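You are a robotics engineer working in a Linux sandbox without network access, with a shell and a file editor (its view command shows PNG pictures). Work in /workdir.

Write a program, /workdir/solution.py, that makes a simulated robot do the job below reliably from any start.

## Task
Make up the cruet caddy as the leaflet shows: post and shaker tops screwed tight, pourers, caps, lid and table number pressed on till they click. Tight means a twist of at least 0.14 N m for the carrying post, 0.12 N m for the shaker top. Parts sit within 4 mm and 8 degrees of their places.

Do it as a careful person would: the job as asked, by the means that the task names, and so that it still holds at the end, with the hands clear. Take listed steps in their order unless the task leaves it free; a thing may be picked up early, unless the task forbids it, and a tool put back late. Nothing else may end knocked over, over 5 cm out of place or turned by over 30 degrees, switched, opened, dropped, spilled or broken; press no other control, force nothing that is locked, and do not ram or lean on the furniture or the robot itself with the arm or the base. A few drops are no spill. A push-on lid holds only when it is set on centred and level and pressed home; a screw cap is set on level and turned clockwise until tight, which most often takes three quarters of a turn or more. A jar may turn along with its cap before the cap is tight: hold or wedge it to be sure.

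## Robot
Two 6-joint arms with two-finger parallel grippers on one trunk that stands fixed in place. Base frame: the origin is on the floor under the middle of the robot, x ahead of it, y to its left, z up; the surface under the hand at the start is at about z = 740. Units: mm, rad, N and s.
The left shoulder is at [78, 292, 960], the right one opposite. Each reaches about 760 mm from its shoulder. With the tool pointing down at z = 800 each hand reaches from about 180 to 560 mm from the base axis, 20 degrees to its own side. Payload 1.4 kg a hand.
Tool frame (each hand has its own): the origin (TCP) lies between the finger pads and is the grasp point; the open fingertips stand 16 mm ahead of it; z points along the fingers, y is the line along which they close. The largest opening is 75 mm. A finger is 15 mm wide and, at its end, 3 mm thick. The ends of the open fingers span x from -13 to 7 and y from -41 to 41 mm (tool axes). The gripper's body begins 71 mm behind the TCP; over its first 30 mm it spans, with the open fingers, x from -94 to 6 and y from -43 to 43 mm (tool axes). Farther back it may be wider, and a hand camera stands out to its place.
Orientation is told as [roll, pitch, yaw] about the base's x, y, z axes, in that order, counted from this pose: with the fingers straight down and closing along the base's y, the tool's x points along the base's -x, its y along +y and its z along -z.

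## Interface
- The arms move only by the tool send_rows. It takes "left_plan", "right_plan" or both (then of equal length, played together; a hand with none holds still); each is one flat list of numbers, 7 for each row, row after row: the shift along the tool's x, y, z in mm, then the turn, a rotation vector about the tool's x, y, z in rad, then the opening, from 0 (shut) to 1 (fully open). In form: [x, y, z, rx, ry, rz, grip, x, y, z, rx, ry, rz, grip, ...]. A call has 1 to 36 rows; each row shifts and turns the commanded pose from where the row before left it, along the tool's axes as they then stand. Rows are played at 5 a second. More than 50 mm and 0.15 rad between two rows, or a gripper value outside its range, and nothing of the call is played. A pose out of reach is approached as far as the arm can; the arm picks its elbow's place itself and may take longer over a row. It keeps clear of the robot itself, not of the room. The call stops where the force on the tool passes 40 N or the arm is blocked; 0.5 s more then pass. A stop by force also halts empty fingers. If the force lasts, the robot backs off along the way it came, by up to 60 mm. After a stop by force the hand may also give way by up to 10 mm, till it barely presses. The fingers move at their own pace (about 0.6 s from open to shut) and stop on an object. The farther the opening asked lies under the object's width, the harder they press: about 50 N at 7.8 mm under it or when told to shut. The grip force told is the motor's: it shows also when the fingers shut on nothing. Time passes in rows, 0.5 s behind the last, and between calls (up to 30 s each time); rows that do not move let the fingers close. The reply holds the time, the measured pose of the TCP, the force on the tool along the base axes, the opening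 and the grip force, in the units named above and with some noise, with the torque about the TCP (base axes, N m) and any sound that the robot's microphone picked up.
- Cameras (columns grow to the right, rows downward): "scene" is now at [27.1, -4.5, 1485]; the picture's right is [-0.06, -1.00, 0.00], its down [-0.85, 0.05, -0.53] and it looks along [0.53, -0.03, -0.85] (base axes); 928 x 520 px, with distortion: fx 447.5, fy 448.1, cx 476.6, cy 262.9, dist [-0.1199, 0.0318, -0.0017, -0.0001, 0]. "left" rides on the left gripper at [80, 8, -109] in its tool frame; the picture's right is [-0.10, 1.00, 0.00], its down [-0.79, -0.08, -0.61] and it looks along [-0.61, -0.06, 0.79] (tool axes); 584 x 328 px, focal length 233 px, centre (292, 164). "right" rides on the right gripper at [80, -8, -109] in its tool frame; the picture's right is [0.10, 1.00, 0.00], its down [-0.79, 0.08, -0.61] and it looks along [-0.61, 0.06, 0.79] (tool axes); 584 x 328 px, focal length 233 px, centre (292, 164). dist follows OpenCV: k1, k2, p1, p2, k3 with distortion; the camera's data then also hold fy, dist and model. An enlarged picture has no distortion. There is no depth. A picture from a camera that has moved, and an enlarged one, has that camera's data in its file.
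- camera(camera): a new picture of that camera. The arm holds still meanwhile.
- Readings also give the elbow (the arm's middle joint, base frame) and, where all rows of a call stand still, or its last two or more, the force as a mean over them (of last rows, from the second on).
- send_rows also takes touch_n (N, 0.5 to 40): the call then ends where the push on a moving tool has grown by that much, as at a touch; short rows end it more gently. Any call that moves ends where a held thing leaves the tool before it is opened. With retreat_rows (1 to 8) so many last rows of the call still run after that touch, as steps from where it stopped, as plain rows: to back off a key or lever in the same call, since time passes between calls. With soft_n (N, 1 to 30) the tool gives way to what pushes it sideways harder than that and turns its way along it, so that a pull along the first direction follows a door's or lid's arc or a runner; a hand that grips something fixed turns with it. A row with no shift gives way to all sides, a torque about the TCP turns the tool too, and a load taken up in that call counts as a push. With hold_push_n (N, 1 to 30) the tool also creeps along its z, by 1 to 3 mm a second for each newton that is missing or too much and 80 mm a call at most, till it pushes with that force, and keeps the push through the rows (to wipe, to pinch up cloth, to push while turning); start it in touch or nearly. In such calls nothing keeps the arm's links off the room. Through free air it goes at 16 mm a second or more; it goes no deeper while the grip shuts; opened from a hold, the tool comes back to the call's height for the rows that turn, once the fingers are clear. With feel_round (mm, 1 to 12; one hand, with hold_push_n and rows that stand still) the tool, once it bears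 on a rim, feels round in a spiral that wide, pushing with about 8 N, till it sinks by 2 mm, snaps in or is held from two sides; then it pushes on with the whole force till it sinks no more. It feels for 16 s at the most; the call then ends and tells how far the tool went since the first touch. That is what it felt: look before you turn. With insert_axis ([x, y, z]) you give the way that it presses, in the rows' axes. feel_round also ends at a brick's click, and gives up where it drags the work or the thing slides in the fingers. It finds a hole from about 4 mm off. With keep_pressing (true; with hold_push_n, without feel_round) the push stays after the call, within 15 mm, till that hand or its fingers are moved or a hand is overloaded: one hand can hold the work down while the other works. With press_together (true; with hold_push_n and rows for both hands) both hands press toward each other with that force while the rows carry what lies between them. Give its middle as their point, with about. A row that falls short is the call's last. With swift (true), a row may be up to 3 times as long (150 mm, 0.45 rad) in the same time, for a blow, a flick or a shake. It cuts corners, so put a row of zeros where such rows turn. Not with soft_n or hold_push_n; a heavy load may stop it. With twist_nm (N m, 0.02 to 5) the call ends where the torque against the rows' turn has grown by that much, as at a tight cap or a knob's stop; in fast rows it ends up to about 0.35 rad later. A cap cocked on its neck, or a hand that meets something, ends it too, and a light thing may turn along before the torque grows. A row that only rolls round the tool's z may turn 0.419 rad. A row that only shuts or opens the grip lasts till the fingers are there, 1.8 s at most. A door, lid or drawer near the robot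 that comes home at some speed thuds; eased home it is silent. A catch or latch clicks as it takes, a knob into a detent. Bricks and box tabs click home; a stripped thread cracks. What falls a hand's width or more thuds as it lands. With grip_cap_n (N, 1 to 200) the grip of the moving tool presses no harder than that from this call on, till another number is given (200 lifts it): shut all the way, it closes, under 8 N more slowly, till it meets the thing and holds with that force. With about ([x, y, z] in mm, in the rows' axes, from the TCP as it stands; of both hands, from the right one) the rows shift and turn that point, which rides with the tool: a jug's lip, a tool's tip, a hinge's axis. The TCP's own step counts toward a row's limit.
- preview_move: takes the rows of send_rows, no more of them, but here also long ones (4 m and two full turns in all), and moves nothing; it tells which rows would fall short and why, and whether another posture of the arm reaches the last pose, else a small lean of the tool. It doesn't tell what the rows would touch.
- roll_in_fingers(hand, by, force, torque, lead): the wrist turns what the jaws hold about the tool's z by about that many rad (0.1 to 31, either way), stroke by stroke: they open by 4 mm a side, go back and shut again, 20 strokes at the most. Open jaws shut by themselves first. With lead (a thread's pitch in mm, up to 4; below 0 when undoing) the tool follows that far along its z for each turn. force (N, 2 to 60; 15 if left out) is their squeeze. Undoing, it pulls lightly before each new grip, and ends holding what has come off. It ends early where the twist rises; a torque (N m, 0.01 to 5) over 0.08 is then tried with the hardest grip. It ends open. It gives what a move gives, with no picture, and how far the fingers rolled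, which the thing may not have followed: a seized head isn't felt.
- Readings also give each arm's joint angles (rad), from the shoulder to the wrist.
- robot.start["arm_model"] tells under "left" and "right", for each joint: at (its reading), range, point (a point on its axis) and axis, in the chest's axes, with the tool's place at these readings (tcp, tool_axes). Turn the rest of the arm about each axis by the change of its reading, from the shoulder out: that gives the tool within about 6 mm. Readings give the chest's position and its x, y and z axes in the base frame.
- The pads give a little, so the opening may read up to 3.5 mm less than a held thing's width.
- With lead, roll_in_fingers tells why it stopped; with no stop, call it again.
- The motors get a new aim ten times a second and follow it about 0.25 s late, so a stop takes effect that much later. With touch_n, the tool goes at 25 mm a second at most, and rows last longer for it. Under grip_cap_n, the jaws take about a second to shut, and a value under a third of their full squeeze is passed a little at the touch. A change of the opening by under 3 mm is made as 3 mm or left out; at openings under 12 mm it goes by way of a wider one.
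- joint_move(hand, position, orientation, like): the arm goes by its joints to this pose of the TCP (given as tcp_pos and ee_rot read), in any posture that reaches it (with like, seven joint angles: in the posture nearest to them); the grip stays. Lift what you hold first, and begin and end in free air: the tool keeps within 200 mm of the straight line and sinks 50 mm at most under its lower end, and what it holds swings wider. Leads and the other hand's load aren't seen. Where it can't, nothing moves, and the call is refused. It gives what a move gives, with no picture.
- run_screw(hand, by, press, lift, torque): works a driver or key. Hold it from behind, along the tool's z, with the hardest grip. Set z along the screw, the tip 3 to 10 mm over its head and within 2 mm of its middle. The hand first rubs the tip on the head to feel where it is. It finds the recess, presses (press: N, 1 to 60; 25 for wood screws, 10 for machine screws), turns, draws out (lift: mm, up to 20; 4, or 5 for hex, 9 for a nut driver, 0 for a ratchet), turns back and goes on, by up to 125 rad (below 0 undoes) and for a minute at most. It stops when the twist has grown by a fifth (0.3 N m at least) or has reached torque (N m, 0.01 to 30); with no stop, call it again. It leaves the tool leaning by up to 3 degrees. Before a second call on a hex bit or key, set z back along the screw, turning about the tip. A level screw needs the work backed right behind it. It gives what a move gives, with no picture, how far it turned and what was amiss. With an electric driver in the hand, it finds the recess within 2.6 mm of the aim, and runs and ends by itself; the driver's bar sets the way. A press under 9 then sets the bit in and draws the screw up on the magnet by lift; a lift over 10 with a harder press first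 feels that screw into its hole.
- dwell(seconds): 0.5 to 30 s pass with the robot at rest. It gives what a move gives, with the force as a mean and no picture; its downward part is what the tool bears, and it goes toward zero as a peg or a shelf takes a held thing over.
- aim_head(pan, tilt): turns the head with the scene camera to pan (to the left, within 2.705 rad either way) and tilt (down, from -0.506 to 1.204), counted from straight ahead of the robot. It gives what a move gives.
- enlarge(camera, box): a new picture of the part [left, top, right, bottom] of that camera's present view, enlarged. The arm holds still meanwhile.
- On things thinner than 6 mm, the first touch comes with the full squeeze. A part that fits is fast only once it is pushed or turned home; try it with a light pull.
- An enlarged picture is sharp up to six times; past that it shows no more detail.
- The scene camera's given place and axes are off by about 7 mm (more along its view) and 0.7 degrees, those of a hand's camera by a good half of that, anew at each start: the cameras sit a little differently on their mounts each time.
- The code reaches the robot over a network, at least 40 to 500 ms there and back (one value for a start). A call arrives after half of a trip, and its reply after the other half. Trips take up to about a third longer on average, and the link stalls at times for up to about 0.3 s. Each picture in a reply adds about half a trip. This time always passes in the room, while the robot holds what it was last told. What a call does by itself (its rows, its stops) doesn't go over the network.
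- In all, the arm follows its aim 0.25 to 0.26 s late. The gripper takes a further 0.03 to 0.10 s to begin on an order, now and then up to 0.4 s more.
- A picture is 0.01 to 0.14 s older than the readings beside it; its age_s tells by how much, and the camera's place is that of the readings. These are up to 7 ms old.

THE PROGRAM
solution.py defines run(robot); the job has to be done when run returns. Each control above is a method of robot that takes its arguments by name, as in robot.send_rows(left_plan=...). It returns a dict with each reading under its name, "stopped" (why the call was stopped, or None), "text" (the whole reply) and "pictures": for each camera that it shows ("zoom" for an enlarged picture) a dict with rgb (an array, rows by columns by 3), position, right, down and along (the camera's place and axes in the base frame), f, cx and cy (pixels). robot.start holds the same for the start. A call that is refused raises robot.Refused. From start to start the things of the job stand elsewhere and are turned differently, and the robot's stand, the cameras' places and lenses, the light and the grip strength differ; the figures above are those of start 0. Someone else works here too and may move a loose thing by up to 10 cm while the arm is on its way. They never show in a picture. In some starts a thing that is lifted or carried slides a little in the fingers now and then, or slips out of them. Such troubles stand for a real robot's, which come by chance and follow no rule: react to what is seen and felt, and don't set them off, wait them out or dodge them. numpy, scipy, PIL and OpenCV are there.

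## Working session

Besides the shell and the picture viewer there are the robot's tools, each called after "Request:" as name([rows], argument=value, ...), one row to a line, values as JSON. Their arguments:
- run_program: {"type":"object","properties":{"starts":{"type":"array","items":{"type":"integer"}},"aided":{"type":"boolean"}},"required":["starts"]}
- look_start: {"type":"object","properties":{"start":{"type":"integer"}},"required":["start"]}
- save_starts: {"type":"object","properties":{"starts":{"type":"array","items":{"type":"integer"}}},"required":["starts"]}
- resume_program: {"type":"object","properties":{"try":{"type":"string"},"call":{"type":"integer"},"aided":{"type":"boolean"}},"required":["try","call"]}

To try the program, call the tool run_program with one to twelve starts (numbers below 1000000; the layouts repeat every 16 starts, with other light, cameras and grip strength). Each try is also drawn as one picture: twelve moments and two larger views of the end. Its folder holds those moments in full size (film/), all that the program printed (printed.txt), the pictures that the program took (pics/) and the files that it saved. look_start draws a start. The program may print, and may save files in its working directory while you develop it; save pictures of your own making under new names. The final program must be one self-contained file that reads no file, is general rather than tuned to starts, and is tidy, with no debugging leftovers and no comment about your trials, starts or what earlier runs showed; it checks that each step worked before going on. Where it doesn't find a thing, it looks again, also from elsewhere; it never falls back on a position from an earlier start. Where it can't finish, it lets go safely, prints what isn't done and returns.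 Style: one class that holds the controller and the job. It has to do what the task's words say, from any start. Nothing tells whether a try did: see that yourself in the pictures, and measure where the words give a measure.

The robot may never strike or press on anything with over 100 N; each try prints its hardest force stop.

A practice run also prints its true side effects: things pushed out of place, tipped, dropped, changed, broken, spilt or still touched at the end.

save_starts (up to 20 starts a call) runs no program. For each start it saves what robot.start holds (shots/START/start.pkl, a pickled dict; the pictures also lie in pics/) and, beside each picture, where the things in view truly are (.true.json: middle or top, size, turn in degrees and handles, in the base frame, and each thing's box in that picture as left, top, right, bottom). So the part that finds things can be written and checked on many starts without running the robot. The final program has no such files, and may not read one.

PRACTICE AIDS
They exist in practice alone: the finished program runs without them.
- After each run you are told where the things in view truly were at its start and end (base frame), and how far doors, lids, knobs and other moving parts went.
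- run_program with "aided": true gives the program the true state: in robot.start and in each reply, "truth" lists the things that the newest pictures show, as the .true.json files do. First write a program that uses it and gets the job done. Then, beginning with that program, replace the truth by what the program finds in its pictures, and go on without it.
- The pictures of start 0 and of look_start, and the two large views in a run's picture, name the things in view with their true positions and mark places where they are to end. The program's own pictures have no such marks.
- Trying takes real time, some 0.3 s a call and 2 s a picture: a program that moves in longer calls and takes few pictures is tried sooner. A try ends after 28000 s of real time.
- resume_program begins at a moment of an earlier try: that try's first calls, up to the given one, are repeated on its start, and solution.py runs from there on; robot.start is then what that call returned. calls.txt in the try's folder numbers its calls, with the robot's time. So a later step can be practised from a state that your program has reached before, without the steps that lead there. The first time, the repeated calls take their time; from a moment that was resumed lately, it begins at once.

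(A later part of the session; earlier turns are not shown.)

```bash
cd /workdir && cat src/d_arm.py src/e_grasp.py
```

```text
# ---------------------------------------------------------------------------------------------
# The arms: joint angles, how the true hand strays from its readings, and what it would touch.
# ---------------------------------------------------------------------------------------------
SIDES = {"left": 1, "right": -1}
OTHER = {"left": "right", "right": "left"}
FULL_STRETCH = 514.0
LOWEST = np.array([-2.58, -1.3, 0.0, -1.53, 0.04, -2.05])
HIGHEST = np.array([2.58, 2.05, 3.05, 1.53, 3.10, 2.05])
KNUCKLE = np.array([-44, 0, -166.3])
HAND_CORNERS = np.array([(x, y, -76, 47) for x in (-81, -7) for y in (-33, 33)]
                        + [(0, -35, 8, 34), (0, 35, 8, 34), (85, 0, -122, 41), (*KNUCKLE, 59)])
FINGERTIP = 16.0
PINCH = 8 * Z
FULLY_OPEN = 75.0
COMPLIANCE = 1e-3 / np.array([88, 250, 250, 10.6, 10.5, 10])
FLEX = 0.5
FRICTION = np.array([0.07, 0.19, 0.21, 0.35, 0.26, 0.35]) * DEG
ROW_WEIGHTS = np.array([1, 1, 1, 150, 150, 150.0])


def arm_base(side):
    return np.array([60.0, 300.0 * side, 960.0])


def parked_tool(side):
    return shift(arm_base(side)) @ turn(Z, 75 * DEG * side) @ shift([270, 0, 40]) @ DOWN


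def read_tool(reply, hand):
    pose = shift(reply[hand + "_tcp_pos"])
    pose[:3, :3] = Rotation.from_euler("xyz", reply[hand + "_ee_rot"]).as_matrix()
    return pose @ DOWN


def posture(side, tool):
    """Joint angles, axes and pivots for tool poses."""
    tool_x, tool_z = tool[..., :3, 0], tool[..., :3, 2]
    knuckle = carry(tool, KNUCKLE)
    radial = unit((knuckle - arm_base(side)) * [1, 1, 0])
    across = np.cross(Z, radial)
    swing = np.arcsin(np.clip(np.sum(tool_z * across, -1), -1, 1))
    pitch = np.arctan2(np.sum(tool_z * radial, -1), -tool_z[..., 2])[..., None]
    hinge = np.cos(pitch) * radial + np.sin(pitch) * Z
    roll = np.arctan2(np.sum(np.cross(hinge, tool_x) * tool_z, -1), -np.sum(hinge * tool_x, -1))
    wrist = knuckle - 74 * (np.sin(pitch) * radial - np.cos(pitch) * Z)
    shoulder = arm_base(side) + 20 * radial
    out, up = np.sum((wrist - shoulder) * radial, -1), wrist[..., 2] - shoulder[..., 2]
    upper, fore = 264.0, np.hypot(245, 60)
    bend = np.arccos(np.clip((out ** 2 + up ** 2 - upper ** 2 - fore ** 2) / (2 * upper * fore), -1, 1))
    lean = np.arctan2(out, up) - np.arctan2(fore * np.sin(bend), upper + fore * np.cos(bend))
    bend = bend + np.arctan2(60, 245)
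    elbow = shoulder + upper * (np.sin(lean)[..., None] * radial + np.cos(lean)[..., None] * Z)
    angles = np.stack([-heading(radial), lean, bend, np.pi - pitch[..., 0] - lean - bend, np.pi / 2 + swing, roll], -1)
    return Record(angles=angles, stretch=np.hypot(out, up),
                  axes=np.stack([Z + 0 * across, across, across, across, hinge, tool_z], -2),
                  pivots=np.stack([shoulder - 20 * radial, shoulder, elbow, wrist, knuckle, knuckle], -2))


def bent(side, tools, changes):
    """The tool poses after turns about the joints' axes."""
    arm = posture(side, tools)
    for joint in reversed(range(6)):
        pivots = arm.pivots[..., joint, :]
        tools = shift(pivots) @ turn(arm.axes[..., joint, :], changes[..., joint]) @ shift(-pivots) @ tools
    return tools


def leads_for_push(side, tools, point, force):
    """How far each soft joint must aim ahead for a point of the tool to push with a force."""
    arm = posture(side, tools)
    return COMPLIANCE * (np.cross(arm.axes, carry(tools, point)[..., None, :] - arm.pivots) @ force)


def signed_distance(offsets):
    """Distance to a box or a cylinder, from how far a point lies beyond each pair of its faces."""
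    return np.linalg.norm(np.maximum(offsets, 0), axis=-1) + np.minimum(offsets.max(-1), 0)


def leeway(side, readings):
    """How far the joints are from their limits, or at 100 mm a rad, the hand from full reach and from the body."""
    arm = posture(side, readings)
    x, y, z = np.moveaxis(carry(readings, HAND_CORNERS[:, :3]), -1, 0)
    trunk = signed_distance(np.stack([x - 150, np.abs(y) - 430, z - 870], -1))
    base = signed_distance(np.stack([np.hypot(x - 60, y - 300 * side) - 60, z - 1040], -1))
    gap = np.minimum((np.minimum(trunk, base) - HAND_CORNERS[:, 3]).min(-1), FULL_STRETCH - arm.stretch)
    return np.minimum(np.minimum(arm.angles - LOWEST, HIGHEST - arm.angles).min(-1), gap / 100)


def overstretch(side, readings):
    """How many mm the hand may stray because the elbow is nearly straight."""
    return np.maximum(posture(side, readings).stretch - 497, 0) ** 2 / 40


def awkwardness(side, readings):
    """How little a posture is liked: near a limit, with the wrist swung aside, or overstretched."""
    sway = posture(side, readings).angles[..., 4] - np.pi / 2
    return 0.4 / np.clip(leeway(side, readings) + 0.03, 0.03, 0.4) - 1 + 0.5 * sway ** 2 + 3 * overstretch(side, readings)


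def within_reach(side, aims):
    """The aims, each drawn back toward the shoulder where it would straighten the elbow."""
    arm = posture(side, aims)
    line = unit(arm.pivots[..., 3, :] - arm.pivots[..., 1, :])
    return shift(line * np.minimum(FULL_STRETCH - arm.stretch, 0)[..., None]) @ aims


STRAY_SIZES = np.r_[[2.5 * DEG] * 6, [12] * 3, [0.9 * DEG] * 3, [1.5] * 3, [0.4 * DEG] * 3, [0.8 * DEG] * 3]


def stray_slopes(side, tool):
    """The tool's step for each of an arm's errors: joint zeros, the base's pose, the tool's, and sag."""
    arm = posture(side, tool)
    tip = tool[..., None, :3, 3]
    joints = np.concatenate([np.cross(arm.axes, tip - arm.pivots), arm.axes], -1)
    own, outer = np.swapaxes(tool[..., :3, :3], -1, -2), np.broadcast_to(np.eye(3), tool.shape[:-2] + (3, 3))
    base_turns = np.concatenate([np.cross(outer, tip - arm_base(side)), outer], -1)
    load = np.cross(arm.axes, tip - 100 * own[..., 2:, :] - 44 * own[..., :1, :] - arm.pivots)[..., 2:] / 200
    rows = [joints, np.concatenate([outer, 0 * outer], -1), base_turns, np.concatenate([own, 0 * own], -1),
            np.concatenate([0 * own, own], -1), (joints * load)[..., 2:5, :]]
    return np.swapaxes(np.concatenate(rows, -2), -1, -2)


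def finger_section(z):
    """A finger's far edge, inner face and outer face at z, in the tool's frame with the jaws shut."""
    return (np.interp(z, (-57, -50, -35, 16), (-94, -82, -54, -5.5)), np.interp(z, (-55, 10), (3.5, 0)),
            np.interp(z, (-52, -12, 16), (25.5, 7.9, 3.2)))


def finger_balls():
    balls = []
    for z in (14.7, 11.5, 8, 3, -3, -10, -18, -27, -37, -48, -58):
        far, inner, outer = finger_section(z)
        radius = (outer - inner) / 2
        count = int(np.ceil((6.5 - far) / max(2 * radius, 5)))
        balls += [(x, inner + radius, z, radius) for x in np.linspace(far + radius, 6.5 - radius, count)]
    return np.array(balls)


FINGER_EDGES = [((5.55, 3.28, 14.5), (5.7, 7.75, -11.24)), ((5.7, 7.75, -11.24), (5.97, 14.45, -28)),
                ((5, 0, 15.87), (-5.34, 0, 15.87)), ((-5.34, 0, 15.87), (-19.8, 0.07, 0)),
                ((5.6, 0.2, 15.7), (5.8, 2.4, 15.7))]
FINGER_BALLS = finger_balls()
BODY_BALLS = np.array(
    [(x, y, -76, 14) for x in np.linspace(-81, -7, 4) for y in np.linspace(-33, 33, 4)]
    + [(-44, 0, z, 32) for z in (-105, -135, -165)] + [(-79, 0, -102, 19)]
    + [(x, 0, -124, 8) for x in range(-5, 70, 14)] + [(85, y, -122, 14) for y in (-8, 8)]
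    + [(x, y, z, 4.5) for x, z in ((96.3, -123.5), (86, -113), (84, -132)) for y in (-17.5, 0, 17.5)], float)
HAND_BALLS = np.concatenate([FINGER_BALLS, FINGER_BALLS * [1, -1, 1, 1], BODY_BALLS])
BALL_SIDES = np.repeat([1, -1, 0], [len(FINGER_BALLS), len(FINGER_BALLS), len(BODY_BALLS)])


def hand_balls(tools, openings):
    """Centres of the hand's balls at each tool pose."""
    half_gaps = tools[:, :3, 1] * np.reshape(openings, (-1, 1)) / 2
    return carry(tools, HAND_BALLS[:, :3]) + BALL_SIDES[:, None] * half_gaps[:, None]


def hand_shape(opening):
    """The fingers and the palm, as they stand in the way of a view."""
    hulls = [[(x, way * (opening / 2 + y), z) for z in levels for far, *faces in [finger_section(z)]
              for x in (far + 0.3, 5.4) for y in faces] for way in (-1, 1) for levels in ((16, -12), (-12, -52, -70))]
    lines = [[(x, way * (opening / 2 + y), z) for x, y, z in line] for way in (-1, 1) for line in FINGER_EDGES]
    return changed(make_shape(hulls=hulls, lines=lines), middle=np.zeros(3))


def shape_balls(shape):
    """Balls that fill a shape."""
    balls = []
    for low, high in shape.boxes:
        radius = max((high - low).min() / 2, 3)
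        steps = [np.linspace(a + min(radius, (b - a) / 2), b - min(radius, (b - a) / 2), int((b - a) / 18) + 1)
                 for a, b in zip(low, high)]
        balls += [(*point, radius) for point in np.stack(np.meshgrid(*steps), -1).reshape(-1, 3)]
    for r0, z0, r1, z1 in shape.cones[shape.cones[:, 3] > shape.cones[:, 1] + 3]:
        radius = max(r0, r1)
        inset = min(radius, (z1 - z0) / 2)
        balls += [(0, 0, z, radius) for z in np.linspace(z0 + inset, z1 - inset, int((z1 - z0) / 12) + 1)]
    return np.array(balls)


def distance_to(shape, points):
    """Distance from points, given in the shape's frame, to the shape."""
    offsets = [np.abs(points - (low + high) / 2) - (high - low) / 2 for low, high in shape.boxes]
    radial = np.hypot(points[:, 0], points[:, 1])
    for r0, z0, r1, z1 in shape.cones[shape.cones[:, 3] > shape.cones[:, 1]]:
        offsets.append(np.stack([radial - max(r0, r1), np.abs(points[:, 2] - (z0 + z1) / 2) - (z1 - z0) / 2], -1))
    return np.min([signed_distance(offset) for offset in offsets], 0)


def gap_to(things, centres, radii, enough=40.0):
    """For each set of balls, its gap to the nearest of the things, up to enough."""
    gaps = np.full(centres.shape[:-1], enough)
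    radii = np.broadcast_to(radii, gaps.shape)
    low, high = centres.min(-2) - radii.max() - enough, centres.max(-2) + radii.max() + enough
    for thing in things:
        rim = carry(thing.pose, box_corners(thing.shape.rim.min(0), thing.shape.rim.max(0)))
        sets = np.flatnonzero(np.all((rim.max(0) > low) & (rim.min(0) < high), -1))
        outside = np.maximum(rim.min(0) - centres[sets], centres[sets] - rim.max(0)).max(-1)
        rows, columns = np.nonzero(outside < radii[sets] + enough)
        near = sets[rows], columns
        if len(rows):
            local = carry(inverse(thing.pose), centres[near])
            gaps[near] = np.minimum(gaps[near], distance_to(thing.shape, local) - radii[near])
    return gaps.min(-1)


def arm_balls(side, tools, openings):
    """Centres and radii of balls that fill the hand, the wrist and the forearm at each tool pose."""
    arm = posture(side, tools)
    elbow, wrist, knuckle = arm.pivots[:, 2], arm.pivots[:, 3], arm.pivots[:, 4]
    links = [knuckle + 45 * arm.axes[:, 4], knuckle - 30 * arm.axes[:, 4]]
    links += [wrist + (elbow - wrist) * share for share in (0, 0.25, 0.5, 0.75, 1)]
    return (np.concatenate([hand_balls(tools, openings), np.stack(links, 1)], 1),
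            np.r_[HAND_BALLS[:, 3], 48, 35, 50, 55, 60, 60, 60])


def gaps_between(centres, radii, others, sizes):
    """For each set of balls, its gap to one other set."""
    return (np.linalg.norm(centres[:, :, None] - others, axis=-1) - radii[:, None] - sizes).min((1, 2))


def limb_balls(side, tool):
    """Balls that cover an arm from the shoulder to the palm."""
    centres, radii = arm_balls(side, tool[None], 0.0)
    shoulder, elbow = posture(side, tool).pivots[1:3]
    upper = np.c_[np.linspace(shoulder, elbow, 6), np.full(6, 55)]
    return np.concatenate([np.c_[centres[0], radii + 2][2 * len(FINGER_BALLS):], upper])


def clearance(side, tools, openings, things):
    """The gap from an arm to the things and the table; the fingertips may come close to the table."""
    centres, radii = arm_balls(side, tools, openings)
    above_table = centres[..., 2] - radii - TABLE + np.where(radii < 4, 10, 0)
    return np.minimum(gap_to(things, centres, radii), above_table.min(-1))


def way_length(start, end):
    step = step_between(start, end)
    return np.linalg.norm(step[..., :3], axis=-1) + 150 * np.linalg.norm(step[..., 3:], axis=-1)


def straight(start, end):
    shares = np.linspace(0, 1, int(way_length(start, end) / 8) + 2)
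    return nudged(start, np.outer(shares, step_between(start, end)))


def swing(side, start, end):
    """Tool poses from start to end that swing round the arm's base and turn the wrist's joints evenly."""
    ends = np.array([start, end])
    knuckles = carry(ends, KNUCKLE) - arm_base(side)
    wrists = Rotation.from_matrix((turn(Z, -heading(knuckles)) @ ends @ DOWN)[:, :3, :3]).as_euler("YXZ")
    first, last = np.c_[heading(knuckles), np.hypot(*knuckles.T[:2]), knuckles[:, 2], wrists]
    count = int(np.abs(last - first) @ (500, 1, 1, 200, 200, 100) / 14) + 2
    azimuth, radius, height, pitch, sway, roll = np.linspace(first, last, count).T
    return (shift(arm_base(side)) @ turn(Z, azimuth) @ shift(np.c_[radius, 0 * radius, height])
            @ turn(Y, pitch) @ turn(X, sway) @ turn(Z, roll) @ DOWN @ shift(-KNUCKLE))


def levelled(poses):
    """The poses, each turned the shortest way till its z points up."""
    axes = poses[..., :3, 2]
    return nudged(poses, np.concatenate([0 * axes, unit(np.cross(axes, Z)) * angle_between(axes, Z)[..., None]], -1))


def paced(side, poses, pace):
    """Poses one row apart along a way, at pace mm a row, with a gentle start and end."""
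    steps = step_between(poses[:-1], poses[1:])
    joints = np.abs(np.diff(posture(side, poses).angles, axis=0)).max(-1)
    times = np.r_[0, np.cumsum(1e-6 + np.max([np.linalg.norm(steps[:, :3], axis=1) / pace, joints / 0.15,
                                              np.linalg.norm(steps[:, 3:], axis=1) / np.minimum(0.14, pace / 120)], 0))]
    count = int(np.ceil(times[-1])) + 3 * int(times[-1] > 1.5)
    speeds = np.minimum(np.minimum(np.arange(1, count + 1), np.arange(count, 0, -1)), 2.5)
    moments = np.cumsum(speeds) / speeds.sum() * times[-1]
    index = np.clip(np.searchsorted(times, moments) - 1, 0, len(steps) - 1)
    return nudged(poses[index], steps[index] * ((moments - times[index]) / np.diff(times)[index])[:, None])


# ---------------------------------------------------------------------------------------------
# Grasps: tool poses in a part's own frame, each with a cost that says how little it is liked.
# ---------------------------------------------------------------------------------------------
SPINS = turn(Z, np.arange(36) * 10 * DEG)
NO_SPIN = np.eye(4)[None]


def is_turned(thing):
    return len(thing.shape.cones) > 0


def is_upright(thing):
    return thing.pose[2, 2] > 0.8


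def leaning_tool(tilt):
    """The tool pointing down, then leant so that it points along x and its camera sinks."""
    return turn(Y, -tilt) @ DOWN


def girth(shape, grasps):
    """How wide a part is between the pads."""
    if not len(shape.cones):
        return np.full(grasps.shape[:-2], np.ptp(shape.rim[:, 1]))
    r0, z0, r1, z1 = shape.cones.T
    heights = np.clip(carry(grasps, PINCH)[..., 2:], 0, shape.height)
    near = (np.maximum(z0, z1) > heights - 3) & (np.minimum(z0, z1) < heights + 3)
    return 2 * np.where(near, np.maximum(r0, r1), 0).max(-1)


def sound_grasps(kind, grasps, costs):
    """Those of the grasps, with their costs, in which only the pads touch the part."""
    grasps, part = np.array(grasps), Record(pose=np.eye(4), shape=SHAPES[kind])
    sound = gap_to([part], hand_balls(grasps, girth(part.shape, grasps)), HAND_BALLS[:, 3]) > -2.5
    return grasps[sound], np.array(costs)[sound]


def standing_grasps(kind):
    grasps, costs = [], []
    for (height, depth, cost), tilt in product(GRIPS[kind], (0, 10, 20, 30, 40, 48, 54, 60, 68, 76, -15, -30)):
        if height > np.hypot(depth, 6.5):
            grasps.append(shift(height * Z) @ leaning_tool(tilt * DEG) @ shift((depth - FINGERTIP) * Z))
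            costs.append((tilt / 35) ** 2 + cost)
    return sound_grasps(kind, grasps, costs)


def pressing_poses(kind):
    """Tool poses with the fingertips' lowest edge on a standing part, that edge's middle, and their costs."""
    tilts = np.array([0, 10, 20, 30, 38, 46, 54, -10, -20]) * DEG
    edges = np.outer(6 * np.sign(tilts), X) + FINGERTIP * Z
    return shift(PRESSES[kind][1] * Z) @ leaning_tool(tilts) @ shift(-edges), edges, (tilts / 0.4) ** 2


def flat_grasps(kind):
    grasps, costs = [], []
    for (height, depth, cost), tilt, along in product(GRIPS[kind], (0, 15, 30, 45, 60, 75, 88, -15, -30, -45, -60),
                                                      (0, -15, -33, 15, 33)):
        if along * tilt <= 0 and (cost == 0 or abs(along) == 33 or tilt == 0):
            grip = shift([along, 0, height]) @ leaning_tool(tilt * DEG) @ shift((depth - FINGERTIP) * Z)
            grasps += [grip, turn(Z, np.pi) @ grip]
            costs += [(tilt / 45) ** 2 + (along / 28) ** 2 + cost] * 2
    return sound_grasps(kind, grasps, costs)


def lying_grasps(thing):
    """Grasps from above, with the fingertips just off the table and short of the part's underside."""
    radius = thing.shape.rim[:, 0].max()
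    rise = min(radius - 1.5 - 2 * (radius > 10), 10)
    tilts = np.array([0, 10, 20, 30, 40, 46, 50, 53, -10, -20, -28, -34]) * DEG
    grasps, costs = [], []
    for (height, _, cost), tilt, end in product(GRIPS[thing.kind], tilts, (0, np.pi)):
        down = np.array([np.sin(tilt), 0, np.cos(tilt)])
        corner = np.array([6.25 * np.clip(tilt / 0.5, -1, 1), 0, FINGERTIP])
        pinch = corner - (rise - (6.25 * abs(down[0]) - corner[0] * down[0])) * down
        facing = shift(carry(thing.pose, height * Z)) @ turn(Z, heading(thing.pose[:3, 2]) + end)
        grasps.append(inverse(thing.pose) @ facing @ leaning_tool(tilt) @ shift(-pinch))
        costs.append((tilt / 0.7) ** 2 + cost)
    return sound_grasps(thing.kind, grasps, costs)


def grasp_choices(thing):
    """A resting thing's grasps and their costs; for each, the poses from which closing leads to it, and theirs.

    A standing turned part is the same from all sides. Other things turn a little to meet the pads.
    """
    if is_turned(thing) and is_upright(thing):
        grasps, costs = standing_grasps(thing.kind)
        return grasps, costs, SPINS[None] @ grasps[:, None], np.zeros((len(grasps), len(SPINS)))
    if is_turned(thing):
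        grasps, costs = lying_grasps(thing)
        skews, middles = np.array([0, 12, -12, 22, -22, 32, -32, 42, -42]) * DEG, shift(carry(grasps, PINCH) * Z)[:, None]
        picks = middles @ turn(thing.pose[2, :3], skews) @ inverse(middles) @ grasps[:, None]
        return grasps, costs, picks, np.tile((skews / 0.22) ** 2, (len(grasps), 1))
    grasps, costs = flat_grasps(thing.kind)
    skews = np.array([0, 7, -7, 13, -13, 20, -20]) * DEG
    picks = grasps[:, None] @ shift(PINCH) @ turn(X, skews) @ shift(-PINCH)
    leans = np.outer(np.hypot(grasps[:, 0, 0], grasps[:, 1, 0]), skews)
    return grasps, costs, picks, np.where(np.abs(leans) < 14 * DEG, (leans / 0.1) ** 2 + (skews / 0.22) ** 2, np.inf)
```

```bash
cd /workdir && cat src/f_belief.py src/g_motion.py
```

```text
KINDS = {name: name.split()[0] for name in (
    "block", "oil", "vinegar", "pot", "pepper", "lid", "menu", "holder", "leaflet", "stand", "post", "salt", "napkins",
    "number", "pourer 1", "pourer 2", "top 1", "top 2", "cap 1", "cap 2")}
LOCAL_STRAY = spread(1.0, 0.25)
BLOCK_SLIDE = spread([1, 1, 0], [0, 0, 0.4])


class Setback(Exception):
    """A step did not work; the text says how."""


class CruetCaddy:
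    """The controller and the job.

    One Kalman filter holds the errors of the scene camera, of both arms with their cameras, and of
    every thing's pose. Each outline that is found in a picture corrects all of them together.
    """

    def __init__(self, robot):
        self.robot, self.things, self.handled = robot, {}, set()
        self.hand, self.clicked, self.span, self.floor = "left", False, (0.0, 0.0), TABLE
        self.target, self.shunned = None, []
        self.seats = {name: Record(base=base, place=np.array(place, float), entry=entry, turned=0.0, tight=False, done=False)
                      for name, (base, place, entry) in SEATS.items()}
        self.random = np.random.default_rng(0)
        sizes = {"scene": 6, **dict.fromkeys(KINDS, 6)}
        for hand in SIDES:
            sizes.update({hand: len(STRAY_SIZES), hand + " local": 6, hand + " mount": 6})
        ends = np.cumsum(list(sizes.values()))
        self.slots = {name: slice(end - size, end) for (name, size), end in zip(sizes.items(), ends)}
        self.doubt = np.zeros((ends[-1], ends[-1]))
        self.scene_error = np.zeros(6)
        self.loosen("scene", spread(6, 0.6))
        self.cameras = {camera: plain_view(camera, picture) for camera, picture in robot.start["pictures"].items()}
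        self.arms = {}
        for hand, side in SIDES.items():
            reading = read_tool(robot.start, hand)
            mount = inverse(reading) @ self.cameras[hand].given
            self.arms[hand] = Record(
                side=side, reading=reading, aim=reading, stray=np.zeros(len(STRAY_SIZES)), local=np.zeros(6), held=None,
                given_mount=mount, mount=mount, width=robot.start[hand + "_width"], opening=FULLY_OPEN)
            self.loosen(hand, np.diag(STRAY_SIZES ** 2))
            self.loosen(hand + " local", LOCAL_STRAY)
            self.loosen(hand + " mount", spread(3.6, 0.35))

    # ---- The filter ---------------------------------------------------------------------------

    def own(self, name):
        """Picks one body's errors out of all."""
        return np.eye(len(self.doubt))[self.slots[name]]

    def loosen(self, name, noise):
        self.doubt[self.slots[name], self.slots[name]] += noise

    def redefine(self, name, slopes, noise):
        """A body's errors are from now on these slopes of all errors, and some noise of their own."""
        self.doubt[self.slots[name]] = slopes @ self.doubt
        self.doubt[:, self.slots[name]] = self.doubt @ slopes.T
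        self.loosen(name, noise)

    def stray(self, hand, readings):
        arm = self.arms[hand]
        return stray_slopes(arm.side, readings) @ arm.stray + arm.local

    def tool(self, hand):
        """Where the tool truly is."""
        return nudged(self.arms[hand].reading, self.stray(hand, self.arms[hand].reading))

    def reading_for(self, hand, tools, rounds=3):
        readings = tools
        for _ in range(rounds):
            readings = nudged(tools, -self.stray(hand, readings))
        return readings

    def tool_slopes(self, hand):
        arm = self.arms[hand]
        return stray_slopes(arm.side, arm.reading) @ self.own(hand) + self.own(hand + " local")

    def thing_slopes(self, thing):
        if thing.hand is None:
            return self.own(thing.name)
        tool = self.tool(thing.hand)
        slopes = lever(tool, thing.pose) @ self.tool_slopes(thing.hand)
        return slopes + in_axes(tool) @ self.own(thing.name) if thing.name in KINDS else slopes

    def thing_pose(self, thing):
        thing = self.things.get(thing.name, thing)
        return thing.pose if thing.hand is None else self.tool(thing.hand) @ thing.in_hand

    def view_pose(self, view):
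        if view.camera == "scene":
            return view.given @ nudged(np.eye(4), self.scene_error)
        return self.tool(view.camera) @ self.arms[view.camera].mount

    def view_slopes(self, view):
        if view.camera == "scene":
            return in_axes(view.given) @ self.own("scene")
        tool = self.tool(view.camera)
        return (lever(tool, view.pose) @ self.tool_slopes(view.camera)
                + in_axes(tool) @ self.own(view.camera + " mount"))

    def correct(self, change):
        self.scene_error += change[self.slots["scene"]]
        for hand, arm in self.arms.items():
            arm.stray += change[self.slots[hand]]
            arm.local += change[self.slots[hand + " local"]]
            arm.mount = nudged(arm.mount, change[self.slots[hand + " mount"]])
        for name, thing in self.things.items():
            if thing.hand is None:
                thing.pose = nudged(thing.pose, change[self.slots[name]])
            else:
                thing.in_hand = nudged(thing.in_hand, change[self.slots[name]])
                thing.pose = self.thing_pose(thing)

    def stack_on(self, base):
        """A thing and all that rests on it."""
        return [base] + [thing for other in self.things.values() if other.base == base.name
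                         for thing in self.stack_on(other)]

    def jostle(self, base, noise):
        """A thing may have moved by this noise, with all that rests on it."""
        slopes = sum(self.own(thing.name).T @ lever(base.pose, thing.pose) for thing in self.stack_on(base))
        self.doubt += slopes @ noise @ slopes.T

    def put(self, name, pose, noise, base=None):
        """Notes a thing at rest, as sure as the noise and the named thing that it rests on."""
        thing = self.things.setdefault(name, Record(name=name, kind=KINDS[name], shape=SHAPES[KINDS[name]], lead=0.0))
        thing.pose, thing.rest, thing.hand, thing.base = pose, pose, None, base
        slopes = lever(self.things[base].pose, pose) @ self.own(base) if base else 0 * self.own(name)
        self.redefine(name, slopes, noise)
        return thing

    def fingers(self, hand):
        return Record(name=hand + " fingers", kind="fingers", shape=hand_shape(self.arms[hand].width),
                      pose=self.tool(hand), hand=hand, in_hand=np.eye(4))

    # ---- Looking ------------------------------------------------------------------------------

    def note_reading(self, hand, reading):
        arm = self.arms[hand]
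        kept = np.exp(-max(way_length(arm.reading, reading) - 0.5, 0) / 300)
        strain = np.ptp(overstretch(arm.side, np.array([arm.reading, reading])))
        arm.reading, arm.local = reading, arm.local * kept
        if kept < 1:
            self.redefine(hand + " local", kept * self.own(hand + " local"), (1 - kept ** 2 + strain ** 2) * LOCAL_STRAY)
        if arm.held:
            arm.held.pose = self.thing_pose(arm.held)

    def call(self, control, **arguments):
        """Calls the robot and notes its readings."""
        reply = getattr(self.robot, control)(**arguments)
        for hand, arm in self.arms.items():
            if hand + "_tcp_pos" in reply:
                self.note_reading(hand, read_tool(reply, hand))
                arm.width = reply[hand + "_width"]
        self.clicked |= "snap" in str(reply.get("heard"))
        return reply

    def whole_view(self, camera):
        """What a camera would take in now."""
        return changed(self.cameras[camera], pose=self.view_pose(self.cameras[camera]))

    def picture(self, camera, points=None, most=6.0):
        """A new view of a camera, enlarged round the points if any are given."""
        if points is None:
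            picture = self.call("camera", camera=camera)["pictures"][camera]
        else:
            box = box_round(self.whole_view(camera), points, most)
            picture = self.call("enlarge", camera=camera, box=box)["pictures"]["zoom"]
        view = plain_view(camera, picture)
        if camera in SIDES:
            self.note_reading(camera, view.given @ inverse(self.arms[camera].given_mount))
        view.pose = self.view_pose(view)
        return view

    def overview(self, zoom, height):
        """The scene camera's view of the whole table and so many mm over its far side, enlarged."""
        whole = self.whole_view("scene")
        corners = np.array([(x, y, z) for x, z in ((170, TABLE), (840, TABLE + height)) for y in (-720, 720)], float)
        points = np.concatenate([corners, corners * [1, 0, 1]])
        pixels, size = raw_pixels(whole, points), np.floor(whole.size / zoom)
        counts = np.ceil(1.06 * np.ptp(pixels, axis=0) / size).astype(int)
        lows = product(*[np.linspace(*ends) for ends in zip(pixels.min(0), pixels.max(0) - size, counts)])
        replies = [self.call("enlarge", camera="scene", box=np.floor([*low, *(low + size)]).tolist()) for low in lows]
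        return pieced([plain_view("scene", reply["pictures"]["zoom"]) for reply in replies], whole, points, zoom)

    def blockers(self, view):
        """All that may stand in the way of a view."""
        limbs = [Record(name=hand + " arm", balls=limb_balls(SIDES[hand], self.tool(hand)))
                 for hand in SIDES if hand != view.camera]
        return [*self.things.values(), *(self.fingers(hand) for hand in SIDES), *limbs]

    def sight(self, view, thing):
        """Fits a thing in a view, within what the filter allows; nothing is noted yet."""
        view.pose = self.view_pose(view)
        thing = changed(thing, pose=self.thing_pose(thing))
        slopes = self.thing_slopes(thing) - lever(view.pose, thing.pose) @ self.view_slopes(view)
        floor = shape_doubt(view, thing)
        view.levels = {factor: changed(level, pose=view.pose) for factor, level in view.levels.items()}
        thing = changed(thing, slopes=slopes, spread=slopes @ self.doubt @ slopes.T + floor, floor=floor)
        return find(view, thing, self.blockers(view))

    def accept(self, view, found):
        """Corrects the filter by a fit."""
        seen, applied = inverse(view.pose) @ found.pose, np.zeros(len(self.doubt))
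        cross = self.doubt @ found.slopes.T
        damping = np.linalg.inv(np.eye(6) + found.information @ (found.slopes @ cross + found.floor))
        for _ in range(3):
            miss = step_between(self.thing_pose(found), self.view_pose(view) @ seen) + found.slopes @ applied
            change = cross @ damping @ (found.pull + found.information @ miss)
            self.correct(change - applied)
            applied = change
        self.doubt -= cross @ damping @ found.information @ cross.T
        self.doubt = (self.doubt + self.doubt.T) / 2
        view.pose = self.view_pose(view)

    def observe(self, view, thing):
        found = self.sight(view, thing)
        if found and found.support > 0.5 and found.surprise < 30:
            self.accept(view, found)

    # ---- Moving -------------------------------------------------------------------------------

    def play(self, hand, aims, **options):
        """Sends the rows that take the arm's aim through these poses, and returns the last reply."""
        arm = self.arms[hand]
        for part in np.array_split(within_reach(arm.side, np.array(aims)), (len(aims) + 35) // 36):
            steps = step_between(np.eye(4), inverse(np.array([arm.aim, *part[:-1]])) @ part)
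            steps /= np.max([np.linalg.norm(steps[:, :3], axis=1) / 49.9, np.linalg.norm(steps[:, 3:], axis=1) / 0.149,
                             np.ones(len(steps))], 0)[:, None]
            rows = np.c_[steps, np.full(len(part), arm.opening / FULLY_OPEN)]
            reply = self.call("send_rows", **{hand + "_plan": rows.ravel().tolist()}, **options)
            if reply["stopped"]:
                arm.aim = arm.reading
                self.call("dwell", seconds=0.5)
                break
            for step in steps:
                arm.aim = arm.aim @ nudged(np.eye(4), step)
        if arm.held:
            self.mind_load(arm, arm.held)
        return reply

    def mind_load(self, arm, thing):
        """Tells from the opening whether the load is gone, or has slid down till the pads hold a thinner piece."""
        if arm.width < 1.3:
            arm.held = None
            self.put(thing.name, thing.rest, spread([3, 3, 0.3], [0.2, 0.2, 4]))
            raise Setback(f"the {thing.name} slipped out of the fingers")
        if is_turned(thing) and arm.width < thing.gripped - 2.5:
            holds = inverse(self.tool(thing.hand)) @ shift(np.outer(np.arange(60), -Z)) @ thing.pose
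            misses = np.abs(girth(thing.shape, inverse(holds)) - arm.width - 0.7)
            thing.in_hand, thing.gripped = holds[np.maximum(misses, 1.5).argmin()], arm.width
            thing.pose = self.thing_pose(thing)
            self.unsettle(thing, 4)
            raise Setback(f"the {thing.name} has slid in the fingers")

    def width_at(self, hand, thing):
        """How wide a thing is where a hand's pads are."""
        return float(girth(thing.shape, inverse(thing.pose) @ self.tool(hand)))

    def follow(self, hand, way, pace, force=np.zeros(3), **options):
        """Moves the true tool along a way, aiming ahead by the joints' friction and by a force to push with."""
        arm = self.arms[hand]
        readings = self.reading_for(hand, way)
        readings[0] = arm.reading
        readings = np.array([arm.reading, *paced(arm.side, readings, pace)])
        joints = stray_slopes(arm.side, readings)[..., :6]
        damped = np.linalg.pinv(joints * ROW_WEIGHTS[:, None], rcond=1e-3) * ROW_WEIGHTS
        leads = [damped[0] @ step_between(arm.reading, arm.aim)]
        for slopes, step in zip(damped[1:], step_between(readings[:-1], readings[1:])):
            leads.append(np.clip(leads[-1] + 5 * slopes @ step, -FRICTION, FRICTION))
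        aims = bent(arm.side, readings, leads + leads_for_push(arm.side, readings, PINCH, force))[1:]
        reply = self.play(hand, aims, **options)
        if len(aims) > 3 and not (force.any() or options or reply["stopped"]):
            miss = step_between(readings[-1], arm.reading)
            arm.aim = nudged(arm.aim, miss * np.clip(way_length(readings[-1], arm.reading) / 6, 0.3, 1))
        return reply

    def glide(self, hand, target, pace=14.0, **options):
        return self.follow(hand, straight(self.tool(hand), target), pace, **options)

    def settle(self, hand, target, point=np.zeros(3), within=0.6):
        """Corrects the tool's place till a point of its frame is where the target pose wants it."""
        arm = self.arms[hand]
        for _ in range(5):
            step = step_between(self.tool(hand) @ shift(point), target @ shift(point))
            if np.linalg.norm(step[:3] * [1, 1, 0.4]) < within and np.linalg.norm(step[3:]) < DEG:
                return
            step[3:] *= np.linalg.norm(step[3:]) > 0.5 * DEG and way_length(arm.reading, arm.aim) < 12
            self.play(hand, [nudged(arm.aim @ shift(point), step) @ shift(-point)])

    def lower(self, hand, target, point, steered):
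        """Steps down to the target, steering over the first mm, till it bears; tells the height that is left."""
        arm = self.arms[hand]
        gap = lambda: step_between(self.tool(hand) @ shift(point), target @ shift(point))
        height, sunk, least, push = -gap()[2], 0.0, 5.0, 0.0
        while -gap()[2] > 0.7 and sunk - (height + gap()[2]) < 6:
            step = gap() * 0.7 * (height + gap()[2] < steered)
            step[3:] = 0
            step[2] = -1.5 if height + gap()[2] < steered + 3 else -2.5
            sunk -= step[2]
            reply = self.play(hand, [nudged(arm.aim, step)])
            push = reply[hand + "_force"][2]
            least = min(least, push)
            if reply["stopped"] or push > max(least, 0) + 9:
                break
        return FLEX * max(push - 8, 0) - gap()[2]

    def bear(self, hand, rest, point, force):
        """Eases the aim to where a point of the tool, held at a reading, pushes with a force."""
        arm = self.arms[hand]
        aim = bent(arm.side, rest, leads_for_push(arm.side, rest, point, force))
        return self.play(hand, straight(arm.aim, aim)[1:])

    def ease(self, hand):
        """Takes the push off."""
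        self.bear(hand, self.arms[hand].reading, PINCH, np.zeros(3))

    def press(self, hand, point, most):
        """Pushes straight down, ever harder till it clicks, and eases off."""
        arm = self.arms[hand]
        rest = arm.reading
        for force in np.arange(6, most + 10, 4):
            if self.clicked:
                break
            reply = self.bear(hand, rest, point, -force * Z)
            if reply["stopped"] or reply[hand + "_force"][2] > most or way_length(rest, arm.reading) > 14 + force:
                break
        self.bear(hand, rest, point, np.zeros(3))

    def set_opening(self, hand, opening, **options):
        arm = self.arms[hand]
        arm.opening = float(np.clip(opening, 0, FULLY_OPEN))
        return self.play(hand, [arm.aim], **options)

    def room(self, hand, tools):
        """The gap from an arm and its load to everything else, at each pose; none beyond the arm's reach."""
        arm = self.arms[hand]
        centres, radii = arm_balls(arm.side, tools, max(arm.width, arm.opening))
        if arm.held:
            balls = shape_balls(arm.held.shape)
            centres = np.concatenate([centres, carry(tools @ arm.held.in_hand, balls[:, :3])], 1)
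            radii = np.r_[radii, balls[:, 3]]
        gaps = gap_to([thing for thing in self.things.values() if thing.hand != hand], centres, radii, 50.0)
        other = OTHER[hand]
        near, sizes = arm_balls(SIDES[other], self.tool(other)[None], self.arms[other].width)
        apart = gaps_between(centres[:, radii > 5], radii[radii > 5], near[0, sizes > 5], sizes[sizes > 5])
        gaps = np.min([gaps, (centres[..., 2] - radii).min(-1) - self.floor, apart - 12], 0)
        least = min(leeway(arm.side, arm.reading) - 0.02, 0)
        return np.where(leeway(arm.side, self.reading_for(hand, tools, 2)) > least, gaps, -np.inf)

    def unease(self, hand, tools):
        return awkwardness(SIDES[hand], self.reading_for(hand, tools, 2))

    def leg(self, hand, start, end):
        """The way between two poses; a load that is upright at both stays so."""
        arm = self.arms[hand]
        way = swing(arm.side, start, end)
        if arm.held and min((pose @ arm.held.in_hand)[2, 2] for pose in (start, end)) > 0.99:
            way[1:-1] = levelled(way[1:-1] @ arm.held.in_hand) @ inverse(arm.held.in_hand)
        return way

    def vias(self, hand, start, goal, margin):
        """Random free poses to go by: off the direct way, then off it with any load aslant, then near its ends."""
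        chosen = []
        for way, up, lean in ((self.leg(hand, start, goal), 260, 0.0), (swing(SIDES[hand], start, goal), 200, 0.3),
                              (np.array([start, goal]), 110, 0.5)):
            moves = self.random.uniform([-170, -110, 0, -lean, -lean, -0.6], [70, 110, up, lean, lean, 0.6], (150, 6))
            poses = nudged(way[self.random.integers(len(way), size=len(moves))], moves)
            chosen.append(poses[self.room(hand, poses) > margin + 4][:20])
        return np.concatenate(chosen)

    def find_way(self, hand, goal, margin):
        """The shortest way found that keeps the margin; near its ends and straight up from them it may keep less."""
        ends, load = np.array([self.tool(hand), goal]), self.arms[hand].held
        lifts, gaps = shift(np.outer([0, 30, 60, 100, 140, 190], Z)), self.room(hand, ends) - 1
        nodes = np.concatenate([lifts @ ends[0], lifts @ goal, self.vias(hand, *ends, margin)])
        lengths = way_length(nodes[:, None], nodes[None]) + 40 + 40 * self.unease(hand, nodes)
        if load and is_upright(load):
            lengths += 1000 * angle_between((nodes @ load.in_hand)[:, :3, 2], Z)
        lengths[:, self.room(hand, nodes) < min(margin, *gaps)] = 0
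        ways, last = {}, len(lifts)
        for _ in range(300):
            before = dijkstra(lengths, indices=0, return_predecessors=True)[1]
            if before[last] < 0:
                return None
            chain = [last]
            while chain[0] != 0:
                chain.insert(0, before[chain[0]])
            for i, j in zip(chain, chain[1:]):
                if (i, j) not in ways:
                    upward = i // last == j // last < 2
                    way = ways[i, j] = (straight(nodes[i], nodes[j]) if upward else self.leg(hand, nodes[i], nodes[j]))[1:]
                    needs = gaps[i // last] if upward else (gaps + 0.25 * way_length(way[:, None], ends)).min(1)
                    if not np.all(self.room(hand, way) > np.minimum(needs, margin)):
                        lengths[i, j] = lengths[j, i] = 0
                        break
            else:
                return np.concatenate([ends[:1]] + [ways[pair] for pair in zip(chain, chain[1:])])
        return None

    def edge_away(self, hand):
        """Moves a hand that is hemmed in to the roomiest pose nearby."""
        start = self.tool(hand)
        ends = nudged(start, self.random.uniform(-1, 1, (200, 6)) * [50, 50, 35, 0.15, 0.15, 0.15] + np.r_[15 * Z, 0 * Z])
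        worths = self.room(hand, ends) + 60 * np.minimum(leeway(SIDES[hand], self.reading_for(hand, ends, 2)), 0.3)
        need = min(self.room(hand, start[None])[0] - 1.5, 6)
        for end in ends[np.argsort(-worths)]:
            if self.room(hand, straight(start, end)).min() > need:
                return self.glide(hand, end, 6.0)

    def travel(self, hand, goal):
        """Goes to a pose by the roomiest way, slowly where it is narrow."""
        self.hand = hand
        for margin in (30, 20, 13, 8, 5):
            if margin < 15 and self.room(hand, self.tool(hand)[None])[0] < 15:
                self.edge_away(hand)
            way = self.find_way(hand, goal, margin)
            if way is not None:
                paces = self.room(hand, way[1:]) / (1.2 + overstretch(SIDES[hand], self.reading_for(hand, way[1:])))
                paces = np.clip(minimum_filter(paces, 5), 8, 26 if self.arms[hand].held else 40)
                if self.follow(hand, way, paces)["stopped"] or way_length(self.tool(hand), goal) > 40:
                    raise Setback(f"the {hand} arm did not get where it was going")
                return
        raise Setback(f"no free way for the {hand} arm")

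    def park(self, hand):
        """Takes a hand aside, out of the head's view; a load stays upright."""
        home, load = parked_tool(SIDES[hand]), self.arms[hand].held
        if load and is_upright(load):
            homes = shift(home[:3, 3]) @ SPINS @ shift(-inverse(load.in_hand)[:3, 3]) @ inverse(load.in_hand)
            home = homes[leeway(SIDES[hand], homes).argmax()]
        if way_length(self.tool(hand), home) > 60:
            self.travel(hand, home)
```

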